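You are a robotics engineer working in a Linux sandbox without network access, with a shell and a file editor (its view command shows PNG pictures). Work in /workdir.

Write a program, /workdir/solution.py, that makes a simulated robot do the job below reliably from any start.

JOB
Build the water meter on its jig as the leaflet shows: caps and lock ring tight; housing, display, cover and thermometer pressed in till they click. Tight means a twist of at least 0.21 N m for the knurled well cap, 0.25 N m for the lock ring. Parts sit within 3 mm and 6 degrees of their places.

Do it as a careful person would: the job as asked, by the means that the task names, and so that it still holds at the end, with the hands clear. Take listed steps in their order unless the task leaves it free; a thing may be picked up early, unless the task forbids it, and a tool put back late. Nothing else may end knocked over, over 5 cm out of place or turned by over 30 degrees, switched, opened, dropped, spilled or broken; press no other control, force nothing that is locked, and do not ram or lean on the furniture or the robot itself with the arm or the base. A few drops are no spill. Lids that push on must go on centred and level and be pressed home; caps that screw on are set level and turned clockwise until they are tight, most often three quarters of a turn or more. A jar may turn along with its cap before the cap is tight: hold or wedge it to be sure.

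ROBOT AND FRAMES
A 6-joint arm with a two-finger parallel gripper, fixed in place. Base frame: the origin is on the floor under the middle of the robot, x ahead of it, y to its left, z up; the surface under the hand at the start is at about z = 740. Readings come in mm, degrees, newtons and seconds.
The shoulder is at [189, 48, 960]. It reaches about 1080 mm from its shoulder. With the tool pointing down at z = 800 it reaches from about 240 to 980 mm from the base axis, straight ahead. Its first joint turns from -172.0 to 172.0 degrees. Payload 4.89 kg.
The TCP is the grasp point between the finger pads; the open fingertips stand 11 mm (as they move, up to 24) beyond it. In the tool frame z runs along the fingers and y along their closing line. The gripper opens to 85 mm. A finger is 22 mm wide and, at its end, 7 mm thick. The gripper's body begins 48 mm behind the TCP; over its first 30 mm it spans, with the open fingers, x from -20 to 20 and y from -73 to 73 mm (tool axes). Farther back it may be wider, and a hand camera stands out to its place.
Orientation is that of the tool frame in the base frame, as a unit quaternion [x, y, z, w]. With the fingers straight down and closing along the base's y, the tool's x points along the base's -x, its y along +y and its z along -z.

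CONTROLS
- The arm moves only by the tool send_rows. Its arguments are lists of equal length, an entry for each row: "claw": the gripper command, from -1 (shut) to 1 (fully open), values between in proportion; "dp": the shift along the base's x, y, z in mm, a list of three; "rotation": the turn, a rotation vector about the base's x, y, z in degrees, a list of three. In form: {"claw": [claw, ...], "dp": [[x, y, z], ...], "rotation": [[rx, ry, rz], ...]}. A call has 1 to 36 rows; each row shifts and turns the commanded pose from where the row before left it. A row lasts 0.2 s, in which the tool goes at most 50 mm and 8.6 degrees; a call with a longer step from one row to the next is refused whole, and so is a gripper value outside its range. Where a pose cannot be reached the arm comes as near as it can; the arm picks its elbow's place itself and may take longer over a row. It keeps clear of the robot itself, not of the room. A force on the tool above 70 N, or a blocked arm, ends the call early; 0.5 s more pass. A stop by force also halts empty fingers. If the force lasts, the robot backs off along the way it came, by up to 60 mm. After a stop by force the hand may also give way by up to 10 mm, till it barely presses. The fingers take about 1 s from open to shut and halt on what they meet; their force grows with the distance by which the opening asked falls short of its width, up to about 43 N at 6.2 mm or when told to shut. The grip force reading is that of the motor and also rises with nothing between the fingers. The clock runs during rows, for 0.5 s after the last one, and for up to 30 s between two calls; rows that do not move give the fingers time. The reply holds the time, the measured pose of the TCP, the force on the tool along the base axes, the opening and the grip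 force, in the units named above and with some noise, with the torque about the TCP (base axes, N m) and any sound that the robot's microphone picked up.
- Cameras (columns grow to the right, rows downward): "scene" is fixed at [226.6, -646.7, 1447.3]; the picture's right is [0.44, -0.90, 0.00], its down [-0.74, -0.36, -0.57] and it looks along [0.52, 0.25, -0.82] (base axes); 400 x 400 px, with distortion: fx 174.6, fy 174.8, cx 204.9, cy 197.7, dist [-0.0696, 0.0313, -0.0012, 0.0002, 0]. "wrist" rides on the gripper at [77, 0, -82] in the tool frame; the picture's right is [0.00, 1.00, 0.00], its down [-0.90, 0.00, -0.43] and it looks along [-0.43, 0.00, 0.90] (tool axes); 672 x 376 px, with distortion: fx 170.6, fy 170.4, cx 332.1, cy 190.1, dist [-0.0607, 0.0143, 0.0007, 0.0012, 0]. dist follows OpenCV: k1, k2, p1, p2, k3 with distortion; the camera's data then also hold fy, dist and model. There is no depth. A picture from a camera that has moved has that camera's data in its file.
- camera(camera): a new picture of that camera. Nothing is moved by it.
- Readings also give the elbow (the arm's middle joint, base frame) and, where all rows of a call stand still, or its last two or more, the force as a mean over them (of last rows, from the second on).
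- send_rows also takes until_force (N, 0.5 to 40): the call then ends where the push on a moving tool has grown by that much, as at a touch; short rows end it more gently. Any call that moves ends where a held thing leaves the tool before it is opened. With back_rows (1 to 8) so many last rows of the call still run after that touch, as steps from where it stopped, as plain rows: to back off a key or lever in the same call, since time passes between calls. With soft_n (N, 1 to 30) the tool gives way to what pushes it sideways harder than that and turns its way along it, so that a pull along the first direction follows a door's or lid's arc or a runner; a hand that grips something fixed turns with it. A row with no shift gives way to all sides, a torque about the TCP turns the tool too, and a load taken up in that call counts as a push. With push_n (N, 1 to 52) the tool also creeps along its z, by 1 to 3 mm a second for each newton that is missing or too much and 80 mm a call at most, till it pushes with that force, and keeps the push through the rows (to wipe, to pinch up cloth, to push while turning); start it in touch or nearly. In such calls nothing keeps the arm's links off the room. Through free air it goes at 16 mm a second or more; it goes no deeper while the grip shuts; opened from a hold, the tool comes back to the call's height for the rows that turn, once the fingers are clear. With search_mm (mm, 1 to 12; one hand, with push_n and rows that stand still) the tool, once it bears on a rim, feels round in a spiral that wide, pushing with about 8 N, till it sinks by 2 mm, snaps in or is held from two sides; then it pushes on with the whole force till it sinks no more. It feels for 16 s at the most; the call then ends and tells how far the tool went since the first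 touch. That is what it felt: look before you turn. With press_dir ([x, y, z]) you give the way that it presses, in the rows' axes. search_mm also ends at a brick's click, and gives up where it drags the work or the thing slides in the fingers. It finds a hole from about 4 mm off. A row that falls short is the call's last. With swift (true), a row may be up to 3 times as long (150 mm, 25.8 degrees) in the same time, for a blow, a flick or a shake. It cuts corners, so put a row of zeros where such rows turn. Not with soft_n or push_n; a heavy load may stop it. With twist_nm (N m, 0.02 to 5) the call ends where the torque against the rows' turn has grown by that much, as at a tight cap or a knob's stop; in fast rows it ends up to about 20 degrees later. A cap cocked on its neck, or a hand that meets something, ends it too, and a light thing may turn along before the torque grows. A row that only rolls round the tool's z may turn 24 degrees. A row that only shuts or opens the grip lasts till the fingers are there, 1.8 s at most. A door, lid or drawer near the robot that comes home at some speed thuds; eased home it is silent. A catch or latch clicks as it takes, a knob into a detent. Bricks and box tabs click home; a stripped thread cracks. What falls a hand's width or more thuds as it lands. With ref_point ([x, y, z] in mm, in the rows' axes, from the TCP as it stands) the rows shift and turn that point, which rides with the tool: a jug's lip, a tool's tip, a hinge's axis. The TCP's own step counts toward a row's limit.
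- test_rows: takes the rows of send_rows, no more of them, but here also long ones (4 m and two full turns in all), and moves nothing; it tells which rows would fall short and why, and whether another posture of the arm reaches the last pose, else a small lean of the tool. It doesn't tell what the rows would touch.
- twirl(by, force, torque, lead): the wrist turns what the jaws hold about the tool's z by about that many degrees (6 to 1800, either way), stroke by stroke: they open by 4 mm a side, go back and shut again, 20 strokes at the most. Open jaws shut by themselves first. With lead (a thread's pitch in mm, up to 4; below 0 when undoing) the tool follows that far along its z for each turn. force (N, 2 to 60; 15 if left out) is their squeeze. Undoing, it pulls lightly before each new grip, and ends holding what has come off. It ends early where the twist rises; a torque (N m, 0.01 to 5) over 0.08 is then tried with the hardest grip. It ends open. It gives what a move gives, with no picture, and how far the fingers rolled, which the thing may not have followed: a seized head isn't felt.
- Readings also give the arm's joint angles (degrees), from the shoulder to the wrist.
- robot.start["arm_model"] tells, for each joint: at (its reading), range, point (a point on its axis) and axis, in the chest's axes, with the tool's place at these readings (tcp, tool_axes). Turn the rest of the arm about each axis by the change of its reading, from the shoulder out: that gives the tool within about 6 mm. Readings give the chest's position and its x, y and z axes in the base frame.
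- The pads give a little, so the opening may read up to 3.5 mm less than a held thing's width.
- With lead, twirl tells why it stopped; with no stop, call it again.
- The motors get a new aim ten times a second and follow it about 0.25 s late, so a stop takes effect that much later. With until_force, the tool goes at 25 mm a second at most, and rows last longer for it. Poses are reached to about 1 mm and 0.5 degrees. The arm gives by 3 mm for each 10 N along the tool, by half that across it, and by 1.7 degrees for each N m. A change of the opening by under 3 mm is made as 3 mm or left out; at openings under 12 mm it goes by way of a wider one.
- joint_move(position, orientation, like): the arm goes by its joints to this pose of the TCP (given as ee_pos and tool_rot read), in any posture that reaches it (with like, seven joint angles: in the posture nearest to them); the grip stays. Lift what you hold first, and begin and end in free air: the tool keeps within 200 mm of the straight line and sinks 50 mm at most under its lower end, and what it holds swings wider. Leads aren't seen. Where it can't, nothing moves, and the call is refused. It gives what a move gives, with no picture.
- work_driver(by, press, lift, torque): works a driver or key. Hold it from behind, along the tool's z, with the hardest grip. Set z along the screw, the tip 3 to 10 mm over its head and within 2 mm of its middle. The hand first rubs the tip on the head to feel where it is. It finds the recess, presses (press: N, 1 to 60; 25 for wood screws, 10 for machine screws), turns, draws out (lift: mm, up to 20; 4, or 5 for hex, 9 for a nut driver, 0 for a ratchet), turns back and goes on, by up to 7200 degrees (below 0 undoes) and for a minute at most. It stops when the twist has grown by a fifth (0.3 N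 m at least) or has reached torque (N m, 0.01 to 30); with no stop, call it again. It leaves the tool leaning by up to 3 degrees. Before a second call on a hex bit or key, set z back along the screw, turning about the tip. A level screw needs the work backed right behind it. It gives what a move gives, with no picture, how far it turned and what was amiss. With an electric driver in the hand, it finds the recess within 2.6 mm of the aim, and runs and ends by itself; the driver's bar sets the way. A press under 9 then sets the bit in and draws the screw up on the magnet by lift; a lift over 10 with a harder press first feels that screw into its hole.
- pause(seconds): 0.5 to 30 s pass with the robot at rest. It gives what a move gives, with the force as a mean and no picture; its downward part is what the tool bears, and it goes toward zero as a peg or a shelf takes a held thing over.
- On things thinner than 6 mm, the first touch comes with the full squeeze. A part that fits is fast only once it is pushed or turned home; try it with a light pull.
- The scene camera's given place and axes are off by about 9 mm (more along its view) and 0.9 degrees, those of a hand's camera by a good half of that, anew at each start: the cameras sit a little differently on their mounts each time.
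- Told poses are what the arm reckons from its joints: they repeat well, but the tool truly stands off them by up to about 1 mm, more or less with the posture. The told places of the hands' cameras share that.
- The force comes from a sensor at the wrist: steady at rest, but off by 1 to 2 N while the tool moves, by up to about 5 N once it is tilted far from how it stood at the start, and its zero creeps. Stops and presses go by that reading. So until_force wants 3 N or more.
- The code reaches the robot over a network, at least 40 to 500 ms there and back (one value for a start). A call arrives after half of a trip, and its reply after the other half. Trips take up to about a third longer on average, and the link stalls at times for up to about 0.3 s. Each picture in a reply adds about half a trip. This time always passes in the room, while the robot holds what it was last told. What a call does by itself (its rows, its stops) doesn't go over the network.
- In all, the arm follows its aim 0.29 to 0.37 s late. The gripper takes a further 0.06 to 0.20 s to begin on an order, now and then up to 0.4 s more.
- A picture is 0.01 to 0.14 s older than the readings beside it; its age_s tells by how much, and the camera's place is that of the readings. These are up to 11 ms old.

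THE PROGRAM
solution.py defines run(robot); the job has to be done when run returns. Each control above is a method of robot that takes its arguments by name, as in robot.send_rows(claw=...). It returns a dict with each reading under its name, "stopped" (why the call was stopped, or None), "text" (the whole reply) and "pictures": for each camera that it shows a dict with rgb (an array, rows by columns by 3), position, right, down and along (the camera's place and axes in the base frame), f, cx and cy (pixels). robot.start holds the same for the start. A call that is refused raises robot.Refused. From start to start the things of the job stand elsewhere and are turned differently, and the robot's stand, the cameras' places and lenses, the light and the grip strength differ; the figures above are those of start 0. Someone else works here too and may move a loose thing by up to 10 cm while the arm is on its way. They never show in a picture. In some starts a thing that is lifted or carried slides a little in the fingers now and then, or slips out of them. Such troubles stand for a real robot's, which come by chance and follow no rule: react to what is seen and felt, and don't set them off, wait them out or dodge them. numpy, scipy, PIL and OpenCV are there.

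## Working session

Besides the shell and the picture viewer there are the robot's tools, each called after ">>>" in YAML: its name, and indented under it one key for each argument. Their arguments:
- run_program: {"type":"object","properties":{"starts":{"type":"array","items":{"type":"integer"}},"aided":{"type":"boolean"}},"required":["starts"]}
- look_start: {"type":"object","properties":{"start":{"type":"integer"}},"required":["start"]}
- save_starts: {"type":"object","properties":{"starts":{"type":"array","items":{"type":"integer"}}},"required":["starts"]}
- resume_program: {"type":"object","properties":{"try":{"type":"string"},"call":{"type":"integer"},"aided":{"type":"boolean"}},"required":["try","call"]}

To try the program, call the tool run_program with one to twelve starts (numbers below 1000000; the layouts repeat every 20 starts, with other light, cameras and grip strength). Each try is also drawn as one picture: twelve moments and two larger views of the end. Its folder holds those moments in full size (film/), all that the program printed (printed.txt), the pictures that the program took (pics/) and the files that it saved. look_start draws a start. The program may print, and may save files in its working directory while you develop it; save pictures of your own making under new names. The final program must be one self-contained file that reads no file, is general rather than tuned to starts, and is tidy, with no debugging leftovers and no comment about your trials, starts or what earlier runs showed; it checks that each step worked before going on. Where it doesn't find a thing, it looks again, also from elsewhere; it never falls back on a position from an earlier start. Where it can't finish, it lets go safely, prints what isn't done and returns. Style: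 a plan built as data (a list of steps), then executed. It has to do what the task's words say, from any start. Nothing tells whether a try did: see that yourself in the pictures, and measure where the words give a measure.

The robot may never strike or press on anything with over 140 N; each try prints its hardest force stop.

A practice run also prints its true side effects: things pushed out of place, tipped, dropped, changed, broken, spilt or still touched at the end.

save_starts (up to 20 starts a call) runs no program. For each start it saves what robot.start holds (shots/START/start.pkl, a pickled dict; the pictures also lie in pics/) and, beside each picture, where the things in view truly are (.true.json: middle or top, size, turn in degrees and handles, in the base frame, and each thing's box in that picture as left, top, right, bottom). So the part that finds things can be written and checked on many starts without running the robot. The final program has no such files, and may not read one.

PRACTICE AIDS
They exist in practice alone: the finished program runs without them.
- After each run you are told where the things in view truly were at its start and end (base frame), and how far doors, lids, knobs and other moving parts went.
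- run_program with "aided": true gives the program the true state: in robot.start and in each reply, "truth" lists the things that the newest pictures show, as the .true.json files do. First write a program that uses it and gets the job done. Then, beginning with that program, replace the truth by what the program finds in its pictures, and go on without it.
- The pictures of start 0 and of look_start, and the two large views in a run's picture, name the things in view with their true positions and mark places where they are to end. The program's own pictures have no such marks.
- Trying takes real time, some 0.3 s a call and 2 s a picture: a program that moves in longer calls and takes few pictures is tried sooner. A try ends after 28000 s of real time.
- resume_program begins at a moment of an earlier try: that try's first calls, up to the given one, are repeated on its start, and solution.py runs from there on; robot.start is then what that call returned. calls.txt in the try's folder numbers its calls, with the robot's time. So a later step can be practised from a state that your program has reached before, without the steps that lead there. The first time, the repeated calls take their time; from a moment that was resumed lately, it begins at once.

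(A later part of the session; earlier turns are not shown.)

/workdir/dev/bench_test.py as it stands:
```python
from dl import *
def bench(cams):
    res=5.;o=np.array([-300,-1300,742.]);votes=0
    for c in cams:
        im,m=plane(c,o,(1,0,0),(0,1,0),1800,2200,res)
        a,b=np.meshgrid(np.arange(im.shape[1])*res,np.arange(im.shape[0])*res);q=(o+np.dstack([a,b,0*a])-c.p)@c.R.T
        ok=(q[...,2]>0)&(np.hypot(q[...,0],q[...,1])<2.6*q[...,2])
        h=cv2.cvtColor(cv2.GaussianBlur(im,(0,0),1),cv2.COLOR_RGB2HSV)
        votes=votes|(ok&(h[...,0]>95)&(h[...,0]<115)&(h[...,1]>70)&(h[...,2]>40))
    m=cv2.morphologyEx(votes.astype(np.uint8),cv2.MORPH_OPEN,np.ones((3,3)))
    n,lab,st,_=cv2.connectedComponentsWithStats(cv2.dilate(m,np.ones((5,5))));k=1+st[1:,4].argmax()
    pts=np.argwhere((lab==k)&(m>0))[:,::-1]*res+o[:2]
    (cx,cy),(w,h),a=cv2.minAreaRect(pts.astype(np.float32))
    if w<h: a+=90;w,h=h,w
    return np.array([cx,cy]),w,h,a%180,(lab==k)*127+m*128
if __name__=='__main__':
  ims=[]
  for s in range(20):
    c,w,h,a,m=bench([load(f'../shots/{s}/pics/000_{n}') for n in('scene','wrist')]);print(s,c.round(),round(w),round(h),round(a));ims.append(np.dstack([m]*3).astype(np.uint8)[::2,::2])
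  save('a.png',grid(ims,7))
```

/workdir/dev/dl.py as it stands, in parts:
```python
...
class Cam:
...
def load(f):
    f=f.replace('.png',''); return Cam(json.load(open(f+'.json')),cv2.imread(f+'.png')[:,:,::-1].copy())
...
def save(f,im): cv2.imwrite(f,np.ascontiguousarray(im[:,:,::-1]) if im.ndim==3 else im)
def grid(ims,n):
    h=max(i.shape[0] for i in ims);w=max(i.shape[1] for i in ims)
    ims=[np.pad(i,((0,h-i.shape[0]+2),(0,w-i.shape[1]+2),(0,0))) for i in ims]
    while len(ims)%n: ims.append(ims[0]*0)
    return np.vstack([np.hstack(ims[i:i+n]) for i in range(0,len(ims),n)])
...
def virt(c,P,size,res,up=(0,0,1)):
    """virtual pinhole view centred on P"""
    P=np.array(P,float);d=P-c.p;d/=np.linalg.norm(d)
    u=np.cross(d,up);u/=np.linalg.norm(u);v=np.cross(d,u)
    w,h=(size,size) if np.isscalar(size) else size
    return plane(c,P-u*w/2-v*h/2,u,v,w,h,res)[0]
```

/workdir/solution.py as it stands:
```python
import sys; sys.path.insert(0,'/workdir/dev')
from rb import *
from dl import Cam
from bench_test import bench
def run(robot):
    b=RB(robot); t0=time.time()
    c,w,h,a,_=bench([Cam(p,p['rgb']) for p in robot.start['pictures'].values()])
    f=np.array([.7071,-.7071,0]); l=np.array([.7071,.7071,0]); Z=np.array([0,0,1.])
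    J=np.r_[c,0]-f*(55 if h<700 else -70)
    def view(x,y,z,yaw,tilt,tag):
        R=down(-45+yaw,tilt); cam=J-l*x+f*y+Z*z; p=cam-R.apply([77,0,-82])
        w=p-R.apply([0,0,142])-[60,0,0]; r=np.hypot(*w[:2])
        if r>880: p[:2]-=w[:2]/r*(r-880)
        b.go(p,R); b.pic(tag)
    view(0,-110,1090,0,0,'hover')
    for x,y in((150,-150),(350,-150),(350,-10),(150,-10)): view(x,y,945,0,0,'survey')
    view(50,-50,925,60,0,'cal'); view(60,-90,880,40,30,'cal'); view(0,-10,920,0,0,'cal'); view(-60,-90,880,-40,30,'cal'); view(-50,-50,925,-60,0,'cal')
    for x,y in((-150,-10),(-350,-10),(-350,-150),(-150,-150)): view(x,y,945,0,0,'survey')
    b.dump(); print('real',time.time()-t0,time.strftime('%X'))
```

>>> run_program:
  starts: [0,1,3,4,5,7]
  aided: true

```text
start 0: the program ran to its end; ended at 42 s after 28 calls; force stops 0; side effects: none; picture: runs/007_start0/film.png
truly, at the start (base frame, mm): mesh strainer middle [765.0, -237.0, 763.0], turned 34.0 degrees; non-return cartridge middle [814.0, -144.0, 763.0], turned -62.0 degrees; measuring chamber middle [698.0, -52.0, 763.0], turned -89.0 degrees; impeller middle [800.0, -98.0, 771.0], turned -8.0 degrees; drive magnet middle [340.0, -431.0, 748.0], turned -34.0 degrees; sealing bell middle [900.0, -139.0, 759.0], turned 39.0 degrees; shield ring middle [342.0, -505.0, 750.0], turned 55.0 degrees; lithium cell middle [331.0, -559.0, 757.0], turned 44.0 degrees; lithium cell middle [471.0, -413.0, 753.0], turned 48.0 degrees; meter circuit board middle [263.0, -547.0, 759.0], turned -136.0 degrees; knurled well cap middle [865.0, -72.0, 755.0], turned -118.0 degrees; knurled well cap middle [792.0, -203.0, 755.0], turned 45.0 degrees; lock ring middle [648.0, -121.0, 756.0], turned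 -138.0 degrees; head housing middle [414.0, -574.0, 763.0], turned -136.0 degrees; display block middle [475.0, -488.0, 752.0], turned 98.0 degrees; head cover middle [350.0, -637.0, 764.0], turned -136.0 degrees
truly, at the end (base frame, mm): mesh strainer middle [765.0, -237.0, 763.0], turned 34.0 degrees; non-return cartridge middle [814.0, -144.0, 763.0], turned -62.0 degrees; measuring chamber middle [698.0, -52.0, 763.0], turned -89.0 degrees; impeller middle [800.0, -98.0, 771.0], turned -8.0 degrees; drive magnet middle [340.0, -431.0, 748.0], turned -34.0 degrees; bowl seal middle [782.0, -1.0, 752.0], turned -138.0 degrees; sealing bell middle [900.0, -139.0, 759.0], turned 39.0 degrees; shield ring middle [342.0, -505.0, 750.0], turned 55.0 degrees; lithium cell middle [331.0, -559.0, 757.0], turned 44.0 degrees; lithium cell middle [471.0, -413.0, 753.0], turned 48.0 degrees; meter circuit board middle [263.0, -547.0, 759.0], turned -136.0 degrees; knurled well cap middle [865.0, -72.0, 755.0], turned -118.0 degrees; knurled well cap middle [792.0, -203.0, 755.0], turned 45.0 degrees; lock ring middle [648.0, -121.0, 756.0], turned -138.0 degrees; head housing middle [414.0, -574.0, 763.0], turned -136.0 degrees; display block middle [475.0, -488.0, 752.0], turned 98.0 degrees
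real 104.86202120780945 09:30:07

start 1: the program ran to its end; ended at 44 s after 28 calls; force stops 0; side effects: none; picture: runs/007_start1/film.png
truly, at the start (base frame, mm): non-return cartridge middle [602.0, -33.0, 759.0], turned -100.0 degrees; measuring chamber middle [740.0, -84.0, 763.0], turned -132.0 degrees; impeller middle [813.0, 32.0, 771.0], turned 117.0 degrees; drive magnet middle [472.0, -295.0, 748.0], turned -31.0 degrees; bowl seal middle [799.0, 106.0, 752.0], turned -132.0 degrees; sealing bell middle [739.0, 39.0, 759.0], turned -132.0 degrees; shield ring middle [426.0, -199.0, 746.0], turned 56.0 degrees; lithium cell middle [315.0, -470.0, 757.0], turned 142.0 degrees; meter circuit board middle [299.0, -401.0, 759.0], turned -135.0 degrees; knurled well cap middle [863.0, -21.0, 755.0], turned -58.0 degrees; knurled well cap middle [628.0, 49.0, 751.0], turned 61.0 degrees; lock ring middle [678.0, -27.0, 756.0], turned -132.0 degrees; head housing middle [461.0, -439.0, 763.0], turned -135.0 degrees; display block middle [345.0, -296.0, 752.0], turned -135.0 degrees; head cover middle [387.0, -489.0, 764.0], turned -135.0 degrees; plug-in thermometer middle [447.0, -325.0, 751.0], turned -107.0 degrees
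truly, at the end (base frame, mm): mesh strainer middle [859.0, -109.0, 763.0], turned 153.0 degrees; non-return cartridge middle [602.0, -33.0, 759.0], turned -100.0 degrees; measuring chamber middle [740.0, -84.0, 763.0], turned -132.0 degrees; impeller middle [813.0, 32.0, 771.0], turned 117.0 degrees; drive magnet middle [472.0, -295.0, 748.0], turned -31.0 degrees; bowl seal middle [799.0, 106.0, 752.0], turned -132.0 degrees; sealing bell middle [739.0, 39.0, 759.0], turned -132.0 degrees; shield ring middle [426.0, -199.0, 746.0], turned 56.0 degrees; lithium cell middle [315.0, -470.0, 757.0], turned 142.0 degrees; meter circuit board middle [299.0, -401.0, 759.0], turned -135.0 degrees; knurled well cap middle [863.0, -21.0, 755.0], turned -58.0 degrees; knurled well cap middle [628.0, 49.0, 751.0], turned 61.0 degrees; lock ring middle [678.0, -27.0, 756.0], turned -132.0 degrees; head housing middle [461.0, -439.0, 763.0], turned -135.0 degrees; display block middle [345.0, -296.0, 752.0], turned -135.0 degrees; head cover middle [387.0, -489.0, 764.0], turned -135.0 degrees
real 112.30682849884033 09:29:37

start 3: the program ran to its end; ended at 33 s after 28 calls; force stops 0; side effects: none; picture: runs/007_start3/film.png
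truly, at the start (base frame, mm): mesh strainer middle [721.0, -226.0, 763.0], turned 91.0 degrees; non-return cartridge middle [702.0, -157.0, 763.0], turned -170.0 degrees; measuring chamber middle [621.0, -163.0, 763.0], turned -138.0 degrees; impeller middle [688.0, -103.0, 771.0], turned -138.0 degrees; drive magnet middle [265.0, -571.0, 748.0], turned -62.0 degrees; bowl seal middle [700.0, 20.0, 752.0], turned -138.0 degrees; sealing bell middle [632.0, -40.0, 759.0], turned -138.0 degrees; shield ring middle [356.0, -342.0, 746.0], turned 126.0 degrees; lithium cell middle [351.0, -435.0, 757.0], turned -5.0 degrees; lithium cell middle [276.0, -388.0, 757.0], turned 130.0 degrees; meter circuit board middle [199.0, -560.0, 759.0], turned -125.0 degrees; knurled well cap middle [755.0, -24.0, 755.0], turned 28.0 degrees; knurled well cap middle [774.0, -132.0, 755.0], turned 114.0 degrees; lock ring middle [565.0, -100.0, 756.0], turned -138.0 degrees; head housing middle [353.0, -558.0, 763.0], turned -125.0 degrees; display block middle [269.0, -312.0, 748.0], turned -130.0 degrees
truly, at the end (base frame, mm): mesh strainer middle [721.0, -226.0, 763.0], turned 91.0 degrees; non-return cartridge middle [702.0, -157.0, 763.0], turned -170.0 degrees; measuring chamber middle [621.0, -163.0, 763.0], turned -138.0 degrees; impeller middle [688.0, -103.0, 771.0], turned -138.0 degrees; drive magnet middle [265.0, -571.0, 748.0], turned -62.0 degrees; bowl seal middle [700.0, 20.0, 752.0], turned -138.0 degrees; sealing bell middle [632.0, -40.0, 759.0], turned -138.0 degrees; shield ring middle [356.0, -342.0, 746.0], turned 126.0 degrees; lithium cell middle [351.0, -435.0, 757.0], turned -5.0 degrees; lithium cell middle [276.0, -388.0, 757.0], turned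 130.0 degrees; meter circuit board middle [199.0, -560.0, 759.0], turned -125.0 degrees; knurled well cap middle [755.0, -24.0, 755.0], turned 28.0 degrees; knurled well cap middle [774.0, -132.0, 755.0], turned 114.0 degrees; lock ring middle [565.0, -100.0, 756.0], turned -138.0 degrees; head housing middle [353.0, -558.0, 763.0], turned -125.0 degrees; display block middle [269.0, -312.0, 748.0], turned -130.0 degrees
real 89.4231162071228 09:29:14

start 4: the program ran to its end; ended at 36 s after 28 calls; force stops 0; side effects: none; picture: runs/007_start4/film.png
truly, at the start (base frame, mm): mesh strainer middle [881.0, -300.0, 759.0], turned 152.0 degrees; non-return cartridge middle [868.0, -250.0, 763.0], turned 133.0 degrees; measuring chamber middle [752.0, -221.0, 763.0], turned 31.0 degrees; impeller middle [810.0, -247.0, 771.0], turned 61.0 degrees; drive magnet middle [338.0, -471.0, 748.0], turned -59.0 degrees; bowl seal middle [821.0, -14.0, 752.0], turned -135.0 degrees; sealing bell middle [776.0, -119.0, 759.0], turned 106.0 degrees; shield ring middle [493.0, -528.0, 750.0], turned -102.0 degrees; lithium cell middle [465.0, -393.0, 753.0], turned -44.0 degrees; lithium cell middle [266.0, -536.0, 757.0], turned 148.0 degrees; meter circuit board middle [302.0, -585.0, 759.0], turned -133.0 degrees; knurled well cap middle [991.0, -172.0, 751.0], turned -162.0 degrees; knurled well cap middle [938.0, -119.0, 755.0], turned 128.0 degrees; lock ring middle [869.0, -162.0, 756.0], turned -61.0 degrees; head housing middle [455.0, -604.0, 763.0], turned -133.0 degrees; display block middle [507.0, -424.0, 748.0], turned -35.0 degrees
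truly, at the end (base frame, mm): mesh strainer middle [881.0, -300.0, 759.0], turned 152.0 degrees; non-return cartridge middle [868.0, -250.0, 763.0], turned 133.0 degrees; measuring chamber middle [752.0, -221.0, 763.0], turned 31.0 degrees; impeller middle [810.0, -247.0, 771.0], turned 61.0 degrees; drive magnet middle [338.0, -471.0, 748.0], turned -59.0 degrees; bowl seal middle [821.0, -14.0, 752.0], turned -135.0 degrees; sealing bell middle [776.0, -119.0, 759.0], turned 106.0 degrees; shield ring middle [493.0, -528.0, 750.0], turned -102.0 degrees; lithium cell middle [465.0, -393.0, 753.0], turned -44.0 degrees; lithium cell middle [266.0, -536.0, 757.0], turned 148.0 degrees; meter circuit board middle [302.0, -585.0, 759.0], turned -133.0 degrees; knurled well cap middle [991.0, -172.0, 751.0], turned -162.0 degrees; knurled well cap middle [938.0, -119.0, 755.0], turned 128.0 degrees; lock ring middle [869.0, -162.0, 756.0], turned -61.0 degrees; head housing middle [455.0, -604.0, 763.0], turned -133.0 degrees; display block middle [507.0, -424.0, 748.0], turned -35.0 degrees
real 97.01802849769592 09:29:22

start 5: the program ran to its end; ended at 37 s after 28 calls; force stops 0; side effects: none; picture: runs/007_start5/film.png
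truly, at the start (base frame, mm): mesh strainer middle [903.0, -52.0, 763.0], turned 80.0 degrees; non-return cartridge middle [810.0, -125.0, 763.0], turned 36.0 degrees; measuring chamber middle [876.0, -140.0, 763.0], turned -38.0 degrees; impeller middle [1061.0, -141.0, 767.0], turned -121.0 degrees; drive magnet middle [537.0, -451.0, 748.0], turned -84.0 degrees; bowl seal middle [908.0, 42.0, 752.0], turned -138.0 degrees; sealing bell middle [841.0, -19.0, 759.0], turned -138.0 degrees; shield ring middle [596.0, -463.0, 750.0], turned -147.0 degrees; lithium cell middle [573.0, -424.0, 757.0], turned 71.0 degrees; lithium cell middle [704.0, -479.0, 753.0], turned 117.0 degrees; meter circuit board middle [435.0, -549.0, 759.0], turned -135.0 degrees; knurled well cap middle [934.0, -102.0, 755.0], turned 143.0 degrees; knurled well cap middle [1001.0, -54.0, 755.0], turned 142.0 degrees; lock ring middle [775.0, -80.0, 756.0], turned -138.0 degrees; head housing middle [608.0, -593.0, 763.0], turned -50.0 degrees; display block middle [465.0, -449.0, 752.0], turned -19.0 degrees
truly, at the end (base frame, mm): mesh strainer middle [903.0, -52.0, 763.0], turned 80.0 degrees; non-return cartridge middle [810.0, -125.0, 763.0], turned 36.0 degrees; measuring chamber middle [876.0, -140.0, 763.0], turned -38.0 degrees; impeller middle [1061.0, -141.0, 767.0], turned -121.0 degrees; drive magnet middle [537.0, -451.0, 748.0], turned -84.0 degrees; bowl seal middle [908.0, 42.0, 752.0], turned -138.0 degrees; sealing bell middle [841.0, -19.0, 759.0], turned -138.0 degrees; shield ring middle [596.0, -463.0, 750.0], turned -147.0 degrees; lithium cell middle [573.0, -424.0, 757.0], turned 71.0 degrees; lithium cell middle [704.0, -479.0, 753.0], turned 117.0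 degrees; meter circuit board middle [435.0, -549.0, 759.0], turned -135.0 degrees; knurled well cap middle [934.0, -102.0, 755.0], turned 143.0 degrees; knurled well cap middle [1001.0, -54.0, 755.0], turned 142.0 degrees; lock ring middle [775.0, -80.0, 756.0], turned -138.0 degrees; head housing middle [608.0, -593.0, 763.0], turned -50.0 degrees; display block middle [465.0, -449.0, 752.0], turned -19.0 degrees
real 97.76746726036072 09:29:22

start 7: the program ran to its end; ended at 39 s after 28 calls; force stops 0; side effects: none; picture: runs/007_start7/film.png
truly, at the start (base frame, mm): mesh strainer middle [803.0, -105.0, 763.0], turned 138.0 degrees; non-return cartridge middle [787.0, 72.0, 763.0], turned 145.0 degrees; measuring chamber middle [719.0, -72.0, 763.0], turned -162.0 degrees; impeller middle [743.0, -166.0, 771.0], turned 133.0 degrees; drive magnet middle [383.0, -356.0, 748.0], turned 145.0 degrees; bowl seal middle [768.0, 118.0, 752.0], turned -138.0 degrees; sealing bell middle [707.0, 34.0, 759.0], turned 155.0 degrees; shield ring middle [439.0, -387.0, 750.0], turned -127.0 degrees; lithium cell middle [267.0, -321.0, 753.0], turned -93.0 degrees; lithium cell middle [317.0, -479.0, 757.0], turned -121.0 degrees; meter circuit board middle [253.0, -464.0, 759.0], turned -135.0 degrees; knurled well cap middle [796.0, 27.0, 755.0], turned -52.0 degrees; knurled well cap middle [859.0, -9.0, 755.0], turned 149.0 degrees; lock ring middle [634.0, -3.0, 756.0], turned -138.0 degrees; head housing middle [405.0, -489.0, 763.0], turned -135.0 degrees; display block middle [414.0, -306.0, 750.0], turned 80.0 degrees
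truly, at the end (base frame, mm): mesh strainer middle [803.0, -105.0, 763.0], turned 138.0 degrees; non-return cartridge middle [787.0, 72.0, 763.0], turned 145.0 degrees; measuring chamber middle [719.0, -72.0, 763.0], turned -162.0 degrees; impeller middle [743.0, -166.0, 771.0], turned 133.0 degrees; drive magnet middle [383.0, -356.0, 748.0], turned 145.0 degrees; bowl seal middle [768.0, 118.0, 752.0], turned -138.0 degrees; sealing bell middle [707.0, 34.0, 759.0], turned 155.0 degrees; shield ring middle [439.0, -387.0, 750.0], turned -127.0 degrees; lithium cell middle [267.0, -321.0, 753.0], turned -93.0 degrees; lithium cell middle [317.0, -479.0, 757.0], turned -121.0 degrees; meter circuit board middle [253.0, -464.0, 759.0], turned -135.0 degrees; knurled well cap middle [796.0, 27.0, 755.0], turned -52.0 degrees; knurled well cap middle [859.0, -9.0, 755.0], turned 149.0 degrees; lock ring middle [634.0, -3.0, 756.0], turned -138.0 degrees; head housing middle [405.0, -489.0, 763.0], turned -135.0 degrees; display block middle [414.0, -306.0, 750.0], turned 80.0 degrees
real 101.06956100463867 09:30:02
```

```bash
cd /workdir; cp solution.py dev/collect.py
```

```text
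(no output)
```

>>> run_program:
  starts: [8,11,12,14,15,17,19,13]
  aided: true

```text
start 8: the program ran to its end; ended at 32 s after 28 calls; force stops 0; side effects: none; picture: runs/008_start8/film.png
truly, at the start (base frame, mm): mesh strainer middle [848.0, -278.0, 759.0], turned -45.0 degrees; non-return cartridge middle [691.0, -35.0, 759.0], turned 23.0 degrees; measuring chamber middle [862.0, -182.0, 763.0], turned -80.0 degrees; impeller middle [811.0, -148.0, 771.0], turned -72.0 degrees; drive magnet middle [394.0, -510.0, 748.0], turned 100.0 degrees; bowl seal middle [784.0, -24.0, 752.0], turned -135.0 degrees; sealing bell middle [658.0, -130.0, 759.0], turned 80.0 degrees; shield ring middle [490.0, -550.0, 750.0], turned -140.0 degrees; lithium cell middle [332.0, -393.0, 747.0], turned 39.0 degrees; lithium cell middle [328.0, -522.0, 757.0], turned -65.0 degrees; meter circuit board middle [280.0, -555.0, 759.0], turned -140.0 degrees; knurled well cap middle [742.0, -100.0, 755.0], turned 46.0 degrees; knurled well cap middle [902.0, -143.0, 755.0], turned -135.0 degrees; lock ring middle [720.0, -220.0, 756.0], turned 17.0 degrees; head housing middle [429.0, -594.0, 763.0], turned -140.0 degrees; display block middle [458.0, -419.0, 750.0], turned 28.0 degrees
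truly, at the end (base frame, mm): mesh strainer middle [848.0, -278.0, 759.0], turned -45.0 degrees; non-return cartridge middle [691.0, -35.0, 759.0], turned 23.0 degrees; measuring chamber middle [862.0, -182.0, 763.0], turned -80.0 degrees; impeller middle [811.0, -148.0, 771.0], turned -72.0 degrees; drive magnet middle [394.0, -510.0, 748.0], turned 100.0 degrees; bowl seal middle [784.0, -24.0, 752.0], turned -135.0 degrees; sealing bell middle [658.0, -130.0, 759.0], turned 80.0 degrees; shield ring middle [490.0, -550.0, 750.0], turned -140.0 degrees; lithium cell middle [332.0, -393.0, 747.0], turned 39.0 degrees; lithium cell middle [328.0, -522.0, 757.0], turned -65.0 degrees; meter circuit board middle [280.0, -555.0, 759.0], turned -140.0 degrees; knurled well cap middle [742.0, -100.0, 755.0], turned 46.0 degrees; knurled well cap middle [902.0, -143.0, 755.0], turned -135.0 degrees; lock ring middle [720.0, -220.0, 756.0], turned 17.0 degrees; head housing middle [429.0, -594.0, 763.0], turned -140.0 degrees; display block middle [458.0, -419.0, 750.0], turned 28.0 degrees
real 73.4271149635315 09:32:54

start 11: the program ran to its end; ended at 42 s after 28 calls; force stops 0; side effects: none; picture: runs/008_start11/film.png
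truly, at the start (base frame, mm): mesh strainer middle [883.0, -30.0, 759.0], turned 115.0 degrees; non-return cartridge middle [719.0, -74.0, 763.0], turned 49.0 degrees; measuring chamber middle [674.0, -38.0, 763.0], turned -134.0 degrees; impeller middle [765.0, 11.0, 771.0], turned -152.0 degrees; drive magnet middle [283.0, -437.0, 748.0], turned -44.0 degrees; bowl seal middle [739.0, 169.0, 752.0], turned -132.0 degrees; sealing bell middle [678.0, 103.0, 759.0], turned -132.0 degrees; shield ring middle [457.0, -307.0, 750.0], turned 170.0 degrees; lithium cell middle [434.0, -482.0, 753.0], turned -66.0 degrees; meter circuit board middle [264.0, -366.0, 759.0], turned -135.0 degrees; knurled well cap middle [782.0, 125.0, 755.0], turned -32.0 degrees; knurled well cap middle [831.0, 57.0, 755.0], turned 16.0 degrees; lock ring middle [617.0, 36.0, 756.0], turned -132.0 degrees; head housing middle [416.0, -390.0, 763.0], turned -135.0 degrees; display block middle [383.0, -167.0, 750.0], turned 73.0 degrees; head cover middle [352.0, -454.0, 764.0], turned -135.0 degrees
truly, at the end (base frame, mm): non-return cartridge middle [719.0, -74.0, 763.0], turned 49.0 degrees; measuring chamber middle [674.0, -38.0, 763.0], turned -134.0 degrees; impeller middle [765.0, 11.0, 771.0], turned -152.0 degrees; drive magnet middle [283.0, -437.0, 748.0], turned -44.0 degrees; bowl seal middle [739.0, 169.0, 752.0], turned -132.0 degrees; sealing bell middle [678.0, 103.0, 759.0], turned -132.0 degrees; shield ring middle [457.0, -307.0, 750.0], turned 170.0 degrees; lithium cell middle [325.0, -255.0, 757.0], turned -107.0 degrees; lithium cell middle [434.0, -482.0, 753.0], turned -66.0 degrees; meter circuit board middle [264.0, -366.0, 759.0], turned -135.0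 degrees; knurled well cap middle [782.0, 125.0, 755.0], turned -32.0 degrees; knurled well cap middle [831.0, 57.0, 755.0], turned 16.0 degrees; lock ring middle [617.0, 36.0, 756.0], turned -132.0 degrees; head housing middle [416.0, -390.0, 763.0], turned -135.0 degrees; display block middle [383.0, -167.0, 750.0], turned 73.0 degrees; head cover middle [352.0, -454.0, 764.0], turned -135.0 degrees
real 91.6307065486908 09:32:39

start 12: the program ran to its end; ended at 33 s after 28 calls; force stops 0; side effects: none; picture: runs/008_start12/film.png
truly, at the start (base frame, mm): mesh strainer middle [738.0, -68.0, 763.0], turned -158.0 degrees; non-return cartridge middle [728.0, -333.0, 759.0], turned 8.0 degrees; measuring chamber middle [649.0, -191.0, 763.0], turned -124.0 degrees; impeller middle [713.0, -178.0, 771.0], turned 138.0 degrees; drive magnet middle [243.0, -411.0, 744.0], turned 54.0 degrees; bowl seal middle [725.0, 8.0, 752.0], turned -140.0 degrees; sealing bell middle [656.0, -50.0, 759.0], turned -140.0 degrees; shield ring middle [319.0, -516.0, 750.0], turned 175.0 degrees; lithium cell middle [413.0, -401.0, 753.0], turned -48.0 degrees; lithium cell middle [377.0, -377.0, 753.0], turned 69.0 degrees; meter circuit board middle [221.0, -558.0, 759.0], turned -136.0 degrees; knurled well cap middle [741.0, -213.0, 755.0], turned 37.0 degrees; knurled well cap middle [807.0, -137.0, 755.0], turned -15.0 degrees; lock ring middle [587.0, -107.0, 756.0], turned -140.0 degrees; head housing middle [373.0, -585.0, 763.0], turned -136.0 degrees; display block middle [344.0, -325.0, 748.0], turned -83.0 degrees
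truly, at the end (base frame, mm): mesh strainer middle [738.0, -68.0, 763.0], turned -158.0 degrees; non-return cartridge middle [728.0, -333.0, 759.0], turned 8.0 degrees; measuring chamber middle [649.0, -191.0, 763.0], turned -124.0 degrees; impeller middle [713.0, -178.0, 771.0], turned 138.0 degrees; drive magnet middle [243.0, -411.0, 744.0], turned 54.0 degrees; bowl seal middle [725.0, 8.0, 752.0], turned -140.0 degrees; sealing bell middle [656.0, -50.0, 759.0], turned -140.0 degrees; shield ring middle [319.0, -516.0, 750.0], turned 175.0 degrees; lithium cell middle [413.0, -401.0, 753.0], turned -48.0 degrees; lithium cell middle [377.0, -377.0, 753.0], turned 69.0 degrees; meter circuit board middle [221.0, -558.0, 759.0], turned -136.0 degrees; knurled well cap middle [741.0, -213.0, 755.0], turned 37.0 degrees; knurled well cap middle [807.0, -137.0, 755.0], turned -15.0 degrees; lock ring middle [587.0, -107.0, 756.0], turned -140.0 degrees; head housing middle [373.0, -585.0, 763.0], turned -136.0 degrees; display block middle [344.0, -325.0, 748.0], turned -83.0 degrees
real 80.97528767585754 09:32:26

start 14: the program ran to its end; ended at 32 s after 28 calls; force stops 0; side effects: none; picture: runs/008_start14/film.png
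truly, at the start (base frame, mm): measuring chamber middle [815.0, -77.0, 763.0], turned -150.0 degrees; impeller middle [766.0, -46.0, 771.0], turned -133.0 degrees; drive magnet middle [319.0, -352.0, 748.0], turned -139.0 degrees; bowl seal middle [755.0, 98.0, 752.0], turned -120.0 degrees; sealing bell middle [711.0, 20.0, 759.0], turned -120.0 degrees; shield ring middle [466.0, -443.0, 750.0], turned -139.0 degrees; lithium cell middle [373.0, -310.0, 757.0], turned -42.0 degrees; lithium cell middle [439.0, -283.0, 753.0], turned 0.0 degrees; meter circuit board middle [256.0, -453.0, 759.0], turned -139.0 degrees; knurled well cap middle [652.0, 54.0, 751.0], turned 55.0 degrees; knurled well cap middle [867.0, 19.0, 755.0], turned 146.0 degrees; lock ring middle [666.0, -58.0, 756.0], turned -120.0 degrees; head housing middle [406.0, -489.0, 763.0], turned -139.0 degrees; display block middle [241.0, -342.0, 748.0], turned -119.0 degrees; head cover middle [338.0, -547.0, 764.0], turned -139.0 degrees; plug-in thermometer middle [410.0, -332.0, 753.0], turned -146.0 degrees
truly, at the end (base frame, mm): mesh strainer middle [778.0, 38.0, 763.0], turned -19.0 degrees; non-return cartridge middle [596.0, -95.0, 759.0], turned -167.0 degrees; measuring chamber middle [815.0, -77.0, 763.0], turned -150.0 degrees; impeller middle [766.0, -46.0, 771.0], turned -133.0 degrees; drive magnet middle [319.0, -352.0, 748.0], turned -139.0 degrees; bowl seal middle [755.0, 98.0, 752.0], turned -120.0 degrees; sealing bell middle [711.0, 20.0, 759.0], turned -120.0 degrees; shield ring middle [466.0, -443.0, 750.0], turned -139.0 degrees; lithium cell middle [373.0, -310.0, 757.0], turned -42.0 degrees; lithium cell middle [439.0, -283.0, 753.0], turned 0.0 degrees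; meter circuit board middle [256.0, -453.0, 759.0], turned -139.0 degrees; knurled well cap middle [652.0, 54.0, 751.0], turned 55.0 degrees; knurled well cap middle [867.0, 19.0, 755.0], turned 146.0 degrees; lock ring middle [666.0, -58.0, 756.0], turned -120.0 degrees; head housing middle [406.0, -489.0, 763.0], turned -139.0 degrees; display block middle [241.0, -342.0, 748.0], turned -119.0 degrees
real 73.91423225402832 09:32:55

start 15: the program ran to its end; ended at 37 s after 28 calls; force stops 0; side effects: none; picture: runs/008_start15/film.png
truly, at the start (base frame, mm): mesh strainer middle [966.0, -165.0, 759.0], turned 70.0 degrees; non-return cartridge middle [741.0, 19.0, 759.0], turned 26.0 degrees; measuring chamber middle [751.0, -175.0, 763.0], turned -135.0 degrees; impeller middle [815.0, -156.0, 771.0], turned -40.0 degrees; drive magnet middle [471.0, -315.0, 744.0], turned -154.0 degrees; bowl seal middle [819.0, 11.0, 752.0], turned -135.0 degrees; sealing bell middle [774.0, -57.0, 759.0], turned 11.0 degrees; shield ring middle [427.0, -547.0, 750.0], turned 132.0 degrees; lithium cell middle [556.0, -406.0, 753.0], turned -59.0 degrees; lithium cell middle [529.0, -366.0, 753.0], turned 164.0 degrees; meter circuit board middle [346.0, -561.0, 759.0], turned -138.0 degrees; knurled well cap middle [905.0, -239.0, 751.0], turned -141.0 degrees; knurled well cap middle [893.0, -107.0, 755.0], turned 113.0 degrees; lock ring middle [692.0, -116.0, 756.0], turned -135.0 degrees; head housing middle [509.0, -612.0, 763.0], turned -48.0 degrees; display block middle [374.0, -483.0, 752.0], turned -47.0 degrees
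truly, at the end (base frame, mm): mesh strainer middle [966.0, -165.0, 759.0], turned 70.0 degrees; non-return cartridge middle [741.0, 19.0, 759.0], turned 26.0 degrees; measuring chamber middle [751.0, -175.0, 763.0], turned -135.0 degrees; impeller middle [815.0, -156.0, 771.0], turned -40.0 degrees; drive magnet middle [471.0, -315.0, 744.0], turned -154.0 degrees; bowl seal middle [819.0, 11.0, 752.0], turned -135.0 degrees; sealing bell middle [774.0, -57.0, 759.0], turned 11.0 degrees; shield ring middle [427.0, -547.0, 750.0], turned 132.0 degrees; lithium cell middle [556.0, -406.0, 753.0], turned -59.0 degrees; lithium cell middle [529.0, -366.0, 753.0], turned 164.0 degrees; meter circuit board middle [346.0, -561.0, 759.0], turned -138.0 degrees; knurled well cap middle [905.0, -239.0, 751.0], turned -141.0 degrees; knurled well cap middle [893.0, -107.0, 755.0], turned 113.0 degrees; lock ring middle [692.0, -116.0, 756.0], turned -135.0 degrees; head housing middle [509.0, -612.0, 763.0], turned -48.0 degrees; display block middle [374.0, -483.0, 752.0], turned -47.0 degrees
real 80.1306471824646 09:32:57

start 17: the program ran to its end; ended at 35 s after 28 calls; force stops 0; side effects: none; picture: runs/008_start17/film.png
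truly, at the start (base frame, mm): mesh strainer middle [674.0, -78.0, 763.0], turned 85.0 degrees; non-return cartridge middle [774.0, -42.0, 763.0], turned 142.0 degrees; measuring chamber middle [660.0, -149.0, 763.0], turned 154.0 degrees; impeller middle [636.0, 89.0, 771.0], turned -124.0 degrees; drive magnet middle [502.0, -411.0, 744.0], turned -39.0 degrees; bowl seal middle [704.0, 111.0, 752.0], turned -140.0 degrees; sealing bell middle [765.0, 55.0, 759.0], turned 40.0 degrees; shield ring middle [413.0, -438.0, 750.0], turned -134.0 degrees; lithium cell middle [280.0, -292.0, 757.0], turned 7.0 degrees; lithium cell middle [301.0, -322.0, 757.0], turned -95.0 degrees; meter circuit board middle [188.0, -445.0, 759.0], turned -132.0 degrees; knurled well cap middle [830.0, -85.0, 751.0], turned 176.0 degrees; knurled well cap middle [762.0, -94.0, 755.0], turned -50.0 degrees; lock ring middle [559.0, -16.0, 756.0], turned 135.0 degrees; head housing middle [318.0, -464.0, 763.0], turned 64.0 degrees; display block middle [236.0, -333.0, 752.0], turned 118.0 degrees
truly, at the end (base frame, mm): mesh strainer middle [674.0, -78.0, 763.0], turned 85.0 degrees; non-return cartridge middle [774.0, -42.0, 763.0], turned 142.0 degrees; measuring chamber middle [660.0, -149.0, 763.0], turned 154.0 degrees; impeller middle [636.0, 89.0, 771.0], turned -124.0 degrees; drive magnet middle [502.0, -411.0, 744.0], turned -39.0 degrees; bowl seal middle [704.0, 111.0, 752.0], turned -140.0 degrees; sealing bell middle [765.0, 55.0, 759.0], turned 40.0 degrees; shield ring middle [413.0, -438.0, 750.0], turned -134.0 degrees; lithium cell middle [280.0, -292.0, 757.0], turned 7.0 degrees; lithium cell middle [301.0, -322.0, 757.0], turned -95.0 degrees; meter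 circuit board middle [188.0, -445.0, 759.0], turned -132.0 degrees; knurled well cap middle [830.0, -85.0, 751.0], turned 176.0 degrees; knurled well cap middle [762.0, -94.0, 755.0], turned -50.0 degrees; lock ring middle [559.0, -16.0, 756.0], turned 135.0 degrees; head housing middle [318.0, -464.0, 763.0], turned 64.0 degrees; display block middle [236.0, -333.0, 752.0], turned 118.0 degrees
real 79.27531862258911 09:32:58

start 19: the program ran to its end; ended at 48 s after 28 calls; force stops 0; side effects: none; picture: runs/008_start19/film.png
truly, at the start (base frame, mm): mesh strainer middle [954.0, -123.0, 763.0], turned -30.0 degrees; non-return cartridge middle [1030.0, -107.0, 763.0], turned 52.0 degrees; measuring chamber middle [944.0, -62.0, 763.0], turned 28.0 degrees; impeller middle [943.0, -172.0, 771.0], turned 161.0 degrees; drive magnet middle [450.0, -346.0, 744.0], turned -92.0 degrees; bowl seal middle [946.0, 81.0, 752.0], turned -137.0 degrees; sealing bell middle [888.0, -13.0, 759.0], turned -127.0 degrees; shield ring middle [604.0, -380.0, 750.0], turned 44.0 degrees; lithium cell middle [552.0, -370.0, 757.0], turned 174.0 degrees; lithium cell middle [579.0, -624.0, 753.0], turned 97.0 degrees; meter circuit board middle [441.0, -472.0, 759.0], turned -135.0 degrees; knurled well cap middle [890.0, -127.0, 755.0], turned 146.0 degrees; knurled well cap middle [1078.0, -47.0, 755.0], turned -84.0 degrees; lock ring middle [813.0, -55.0, 756.0], turned -30.0 degrees; head housing middle [607.0, -504.0, 763.0], turned -21.0 degrees; display block middle [589.0, -300.0, 749.0], turned 154.0 degrees
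truly, at the end (base frame, mm): mesh strainer middle [954.0, -123.0, 763.0], turned -30.0 degrees; non-return cartridge middle [1030.0, -107.0, 763.0], turned 52.0 degrees; measuring chamber middle [944.0, -62.0, 763.0], turned 28.0 degrees; impeller middle [915.0, -160.0, 771.0], turned 159.0 degrees; drive magnet middle [450.0, -346.0, 744.0], turned -92.0 degrees; bowl seal middle [946.0, 81.0, 752.0], turned -137.0 degrees; sealing bell middle [888.0, -13.0, 759.0], turned -127.0 degrees; shield ring middle [604.0, -380.0, 750.0], turned 44.0 degrees; lithium cell middle [552.0, -370.0, 757.0], turned 174.0 degrees; lithium cell middle [579.0, -624.0, 753.0], turned 97.0 degrees; meter circuit board middle [441.0, -472.0, 759.0], turned -135.0 degrees; knurled well cap middle [890.0, -127.0, 755.0], turned 146.0 degrees; knurled well cap middle [1078.0, -47.0, 755.0], turned -84.0 degrees; lock ring middle [813.0, -55.0, 756.0], turned -30.0 degrees; head housing middle [607.0, -504.0, 763.0], turned -21.0 degrees; display block middle [589.0, -300.0, 749.0], turned 154.0 degrees
real 100.05474019050598 09:32:45

start 13: the program ran to its end; ended at 32 s after 28 calls; force stops 0; side effects: none; picture: runs/008_start13/film.png
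truly, at the start (base frame, mm): mesh strainer middle [950.0, -180.0, 759.0], turned -115.0 degrees; non-return cartridge middle [912.0, -218.0, 759.0], turned -116.0 degrees; measuring chamber middle [756.0, -142.0, 763.0], turned -51.0 degrees; impeller middle [779.0, -241.0, 771.0], turned -175.0 degrees; drive magnet middle [425.0, -354.0, 748.0], turned 152.0 degrees; bowl seal middle [819.0, 11.0, 752.0], turned -135.0 degrees; sealing bell middle [768.0, -57.0, 759.0], turned 158.0 degrees; shield ring middle [571.0, -506.0, 750.0], turned -102.0 degrees; lithium cell middle [559.0, -412.0, 753.0], turned -66.0 degrees; lithium cell middle [423.0, -446.0, 757.0], turned -50.0 degrees; meter circuit board middle [329.0, -513.0, 759.0], turned -139.0 degrees; knurled well cap middle [875.0, -82.0, 755.0], turned -43.0 degrees; knurled well cap middle [895.0, -127.0, 755.0], turned -130.0 degrees; lock ring middle [692.0, -116.0, 756.0], turned -135.0 degrees; head housing middle [466.0, -536.0, 763.0], turned -162.0 degrees; display block middle [306.0, -420.0, 750.0], turned 114.0 degrees
truly, at the end (base frame, mm): non-return cartridge middle [912.0, -218.0, 759.0], turned -116.0 degrees; measuring chamber middle [756.0, -142.0, 763.0], turned -51.0 degrees; impeller middle [779.0, -241.0, 771.0], turned -175.0 degrees; drive magnet middle [425.0, -354.0, 748.0], turned 152.0 degrees; bowl seal middle [819.0, 11.0, 752.0], turned -135.0 degrees; sealing bell middle [768.0, -57.0, 759.0], turned 158.0 degrees; shield ring middle [571.0, -506.0, 750.0], turned -102.0 degrees; lithium cell middle [559.0, -412.0, 753.0], turned -66.0 degrees; lithium cell middle [423.0, -446.0, 757.0], turned -50.0 degrees; meter circuit board middle [329.0, -513.0, 759.0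], turned -139.0 degrees; knurled well cap middle [875.0, -82.0, 755.0], turned -43.0 degrees; knurled well cap middle [895.0, -127.0, 755.0], turned -130.0 degrees; lock ring middle [692.0, -116.0, 756.0], turned -135.0 degrees; head housing middle [466.0, -536.0, 763.0], turned -162.0 degrees; display block middle [306.0, -420.0, 750.0], turned 114.0 degrees; head cover middle [411.0, -608.0, 764.0], turned -139.0 degrees
real 77.285649061203 09:32:24
```

```bash
cd /workdir/dev; cat >> dl.py <<'EOF'
def logs(*runs):
    out={}
    for r in runs:
        for f in sorted(glob.glob(f'/workdir/runs/{r:03d}_*/log.pkl')):
            out[int(f.split('start')[1].split('/')[0])]=f
    return dict(sorted(out.items()))
def getlog(f):
    L=pickle.load(open(f,'rb')); T={}
    for e in L:
        e['cam']=Cam(e['pic'],e['pic']['rgb'])
        for t in e.get('truth') or e['r'].get('truth') or []: T[(t['name'],)+tuple(t['centre'][:2])]=t
    return L,list(T.values())
EOF
python3 -c "
from dl import *
ims=[];f=np.array([.7071,-.7071,0])
for s,p in logs(7,8).items():
    L,T=getlog(p)
    print(s,len(T),[(t['name'][:9],t['centre'],t['size'],t['yaw'],t['tilt']) for t in T if t['tilt'] or 'tray' in t['name'] or 'jig' in t['name']])
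    for n in('plug','disp'):
      for t in T:
        if t['name'].startswith(n):
            e=min([e for e in L if e['tag']=='survey'],key=lambda e:np.linalg.norm((e['cam'].p+30*f-t['centre'])))
            im=virt(e['cam'],t['centre'],130,0.65,f).copy();cv2.putText(im,str(s),(3,15),0,.5,(255,0,0),2);ims.append(im);break
save('a.png',grid(ims,7))
"
```

```text
0 22 [('plug-in t', [360.0, -382.0, 751.0], [14.0, 14.0, 38.0], -32.0, 90), ('head part', [359.0, -538.0, 748.0], [270.0, 260.0, 17.0], -136.0, 0), ('meter bod', [633.0, -371.0, 771.0], [210.0, 100.0, 62.0], -135.0, 0), ('wet parts', [771.0, -124.0, 745.0], [270.0, 260.0, 11.0], -138.0, 0)]
1 21 [('plug-in t', [447.0, -325.0, 751.0], [14.0, 14.0, 38.0], -107.0, 90), ('meter bod', [633.0, -230.0, 771.0], [210.0, 100.0, 62.0], -135.0, 0), ('wet parts', [801.0, -17.0, 745.0], [270.0, 260.0, 11.0], -132.0, 0)]
3 16 []
4 22 [('plug-in t', [348.0, -521.0, 751.0], [14.0, 14.0, 38.0], -17.0, 90), ('head part', [397.0, -571.0, 748.0], [270.0, 260.0, 17.0], -133.0, 0), ('meter bod', [668.0, -407.0, 771.0], [210.0, 100.0, 62.0], -135.0, 0), ('wet parts', [816.0, -137.0, 745.0], [270.0, 260.0, 11.0], -135.0, 0)]
5 17 []
7 16 [('display b', [414.0, -306.0, 750.0], [44.0, 30.0, 17.0], 80.0, 6)]
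8 22 [('lithium c', [332.0, -393.0, 747.0], [14.0, 14.0, 25.0], 39.0, 90), ('display b', [458.0, -419.0, 750.0], [44.0, 30.0, 17.0], 28.0, 6), ('plug-in t', [348.0, -473.0, 751.0], [14.0, 14.0, 38.0], 38.0, 90), ('head part', [376.0, -554.0, 748.0], [270.0, 260.0, 17.0], -140.0, 0), ('meter bod', [633.0, -371.0, 771.0], [210.0, 100.0, 62.0], -135.0, 0), ('wet parts', [779.0, -147.0, 745.0], [270.0, 260.0, 11.0], -135.0, 0)]
11 20 [('display b', [383.0, -167.0, 750.0], [44.0, 30.0, 17.0], 73.0, 6), ('plug-in t', [298.0, -310.0, 751.0], [14.0, 14.0, 38.0], 27.0, 90), ('head part', [359.0, -355.0, 748.0], [270.0, 260.0, 17.0], -135.0, 0), ('meter bod', [598.0, -194.0, 771.0], [210.0, 100.0, 62.0], -135.0, 0)]
12 16 []
13 21 [('display b', [306.0, -420.0, 750.0], [44.0, 30.0, 17.0], 114.0, 6), ('plug-in t', [272.0, -490.0, 751.0], [14.0, 14.0, 38.0], 53.0, 90), ('head part', [425.0, -509.0, 748.0], [270.0, 260.0, 17.0], -139.0, 0), ('meter bod', [668.0, -336.0, 771.0], [210.0, 100.0, 62.0], -135.0, 0)]
14 22 [('plug-in t', [410.0, -332.0, 753.0], [14.0, 14.0, 38.0], -146.0, 96), ('head part', [352.0, -449.0, 748.0], [270.0, 260.0, 17.0], -139.0, 0), ('meter bod', [598.0, -265.0, 771.0], [210.0, 100.0, 62.0], -135.0, 0), ('wet parts', [784.0, -22.0, 745.0], [270.0, 260.0, 11.0], -120.0, 0)]
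15 21 [('meter bod', [668.0, -336.0, 771.0], [210.0, 100.0, 62.0], -135.0, 0), ('wet parts', [814.0, -112.0, 745.0], [270.0, 260.0, 11.0], -135.0, 0), ('plug-in t', [509.0, -478.0, 751.0], [14.0, 14.0, 38.0], -161.0, 90)]
17 18 [('plug-in t', [280.0, -262.0, 753.0], [14.0, 14.0, 38.0], -143.0, 96)]
19 21 [('display b', [589.0, -300.0, 749.0], [44.0, 30.0, 17.0], 154.0, 37), ('plug-in t', [502.0, -497.0, 751.0], [14.0, 14.0, 38.0], 127.0, 90), ('head part', [536.0, -461.0, 748.0], [270.0, 260.0, 17.0], -135.0, 0), ('meter bod', [774.0, -301.0, 771.0], [210.0, 100.0, 62.0], -135.0, 0)]
```

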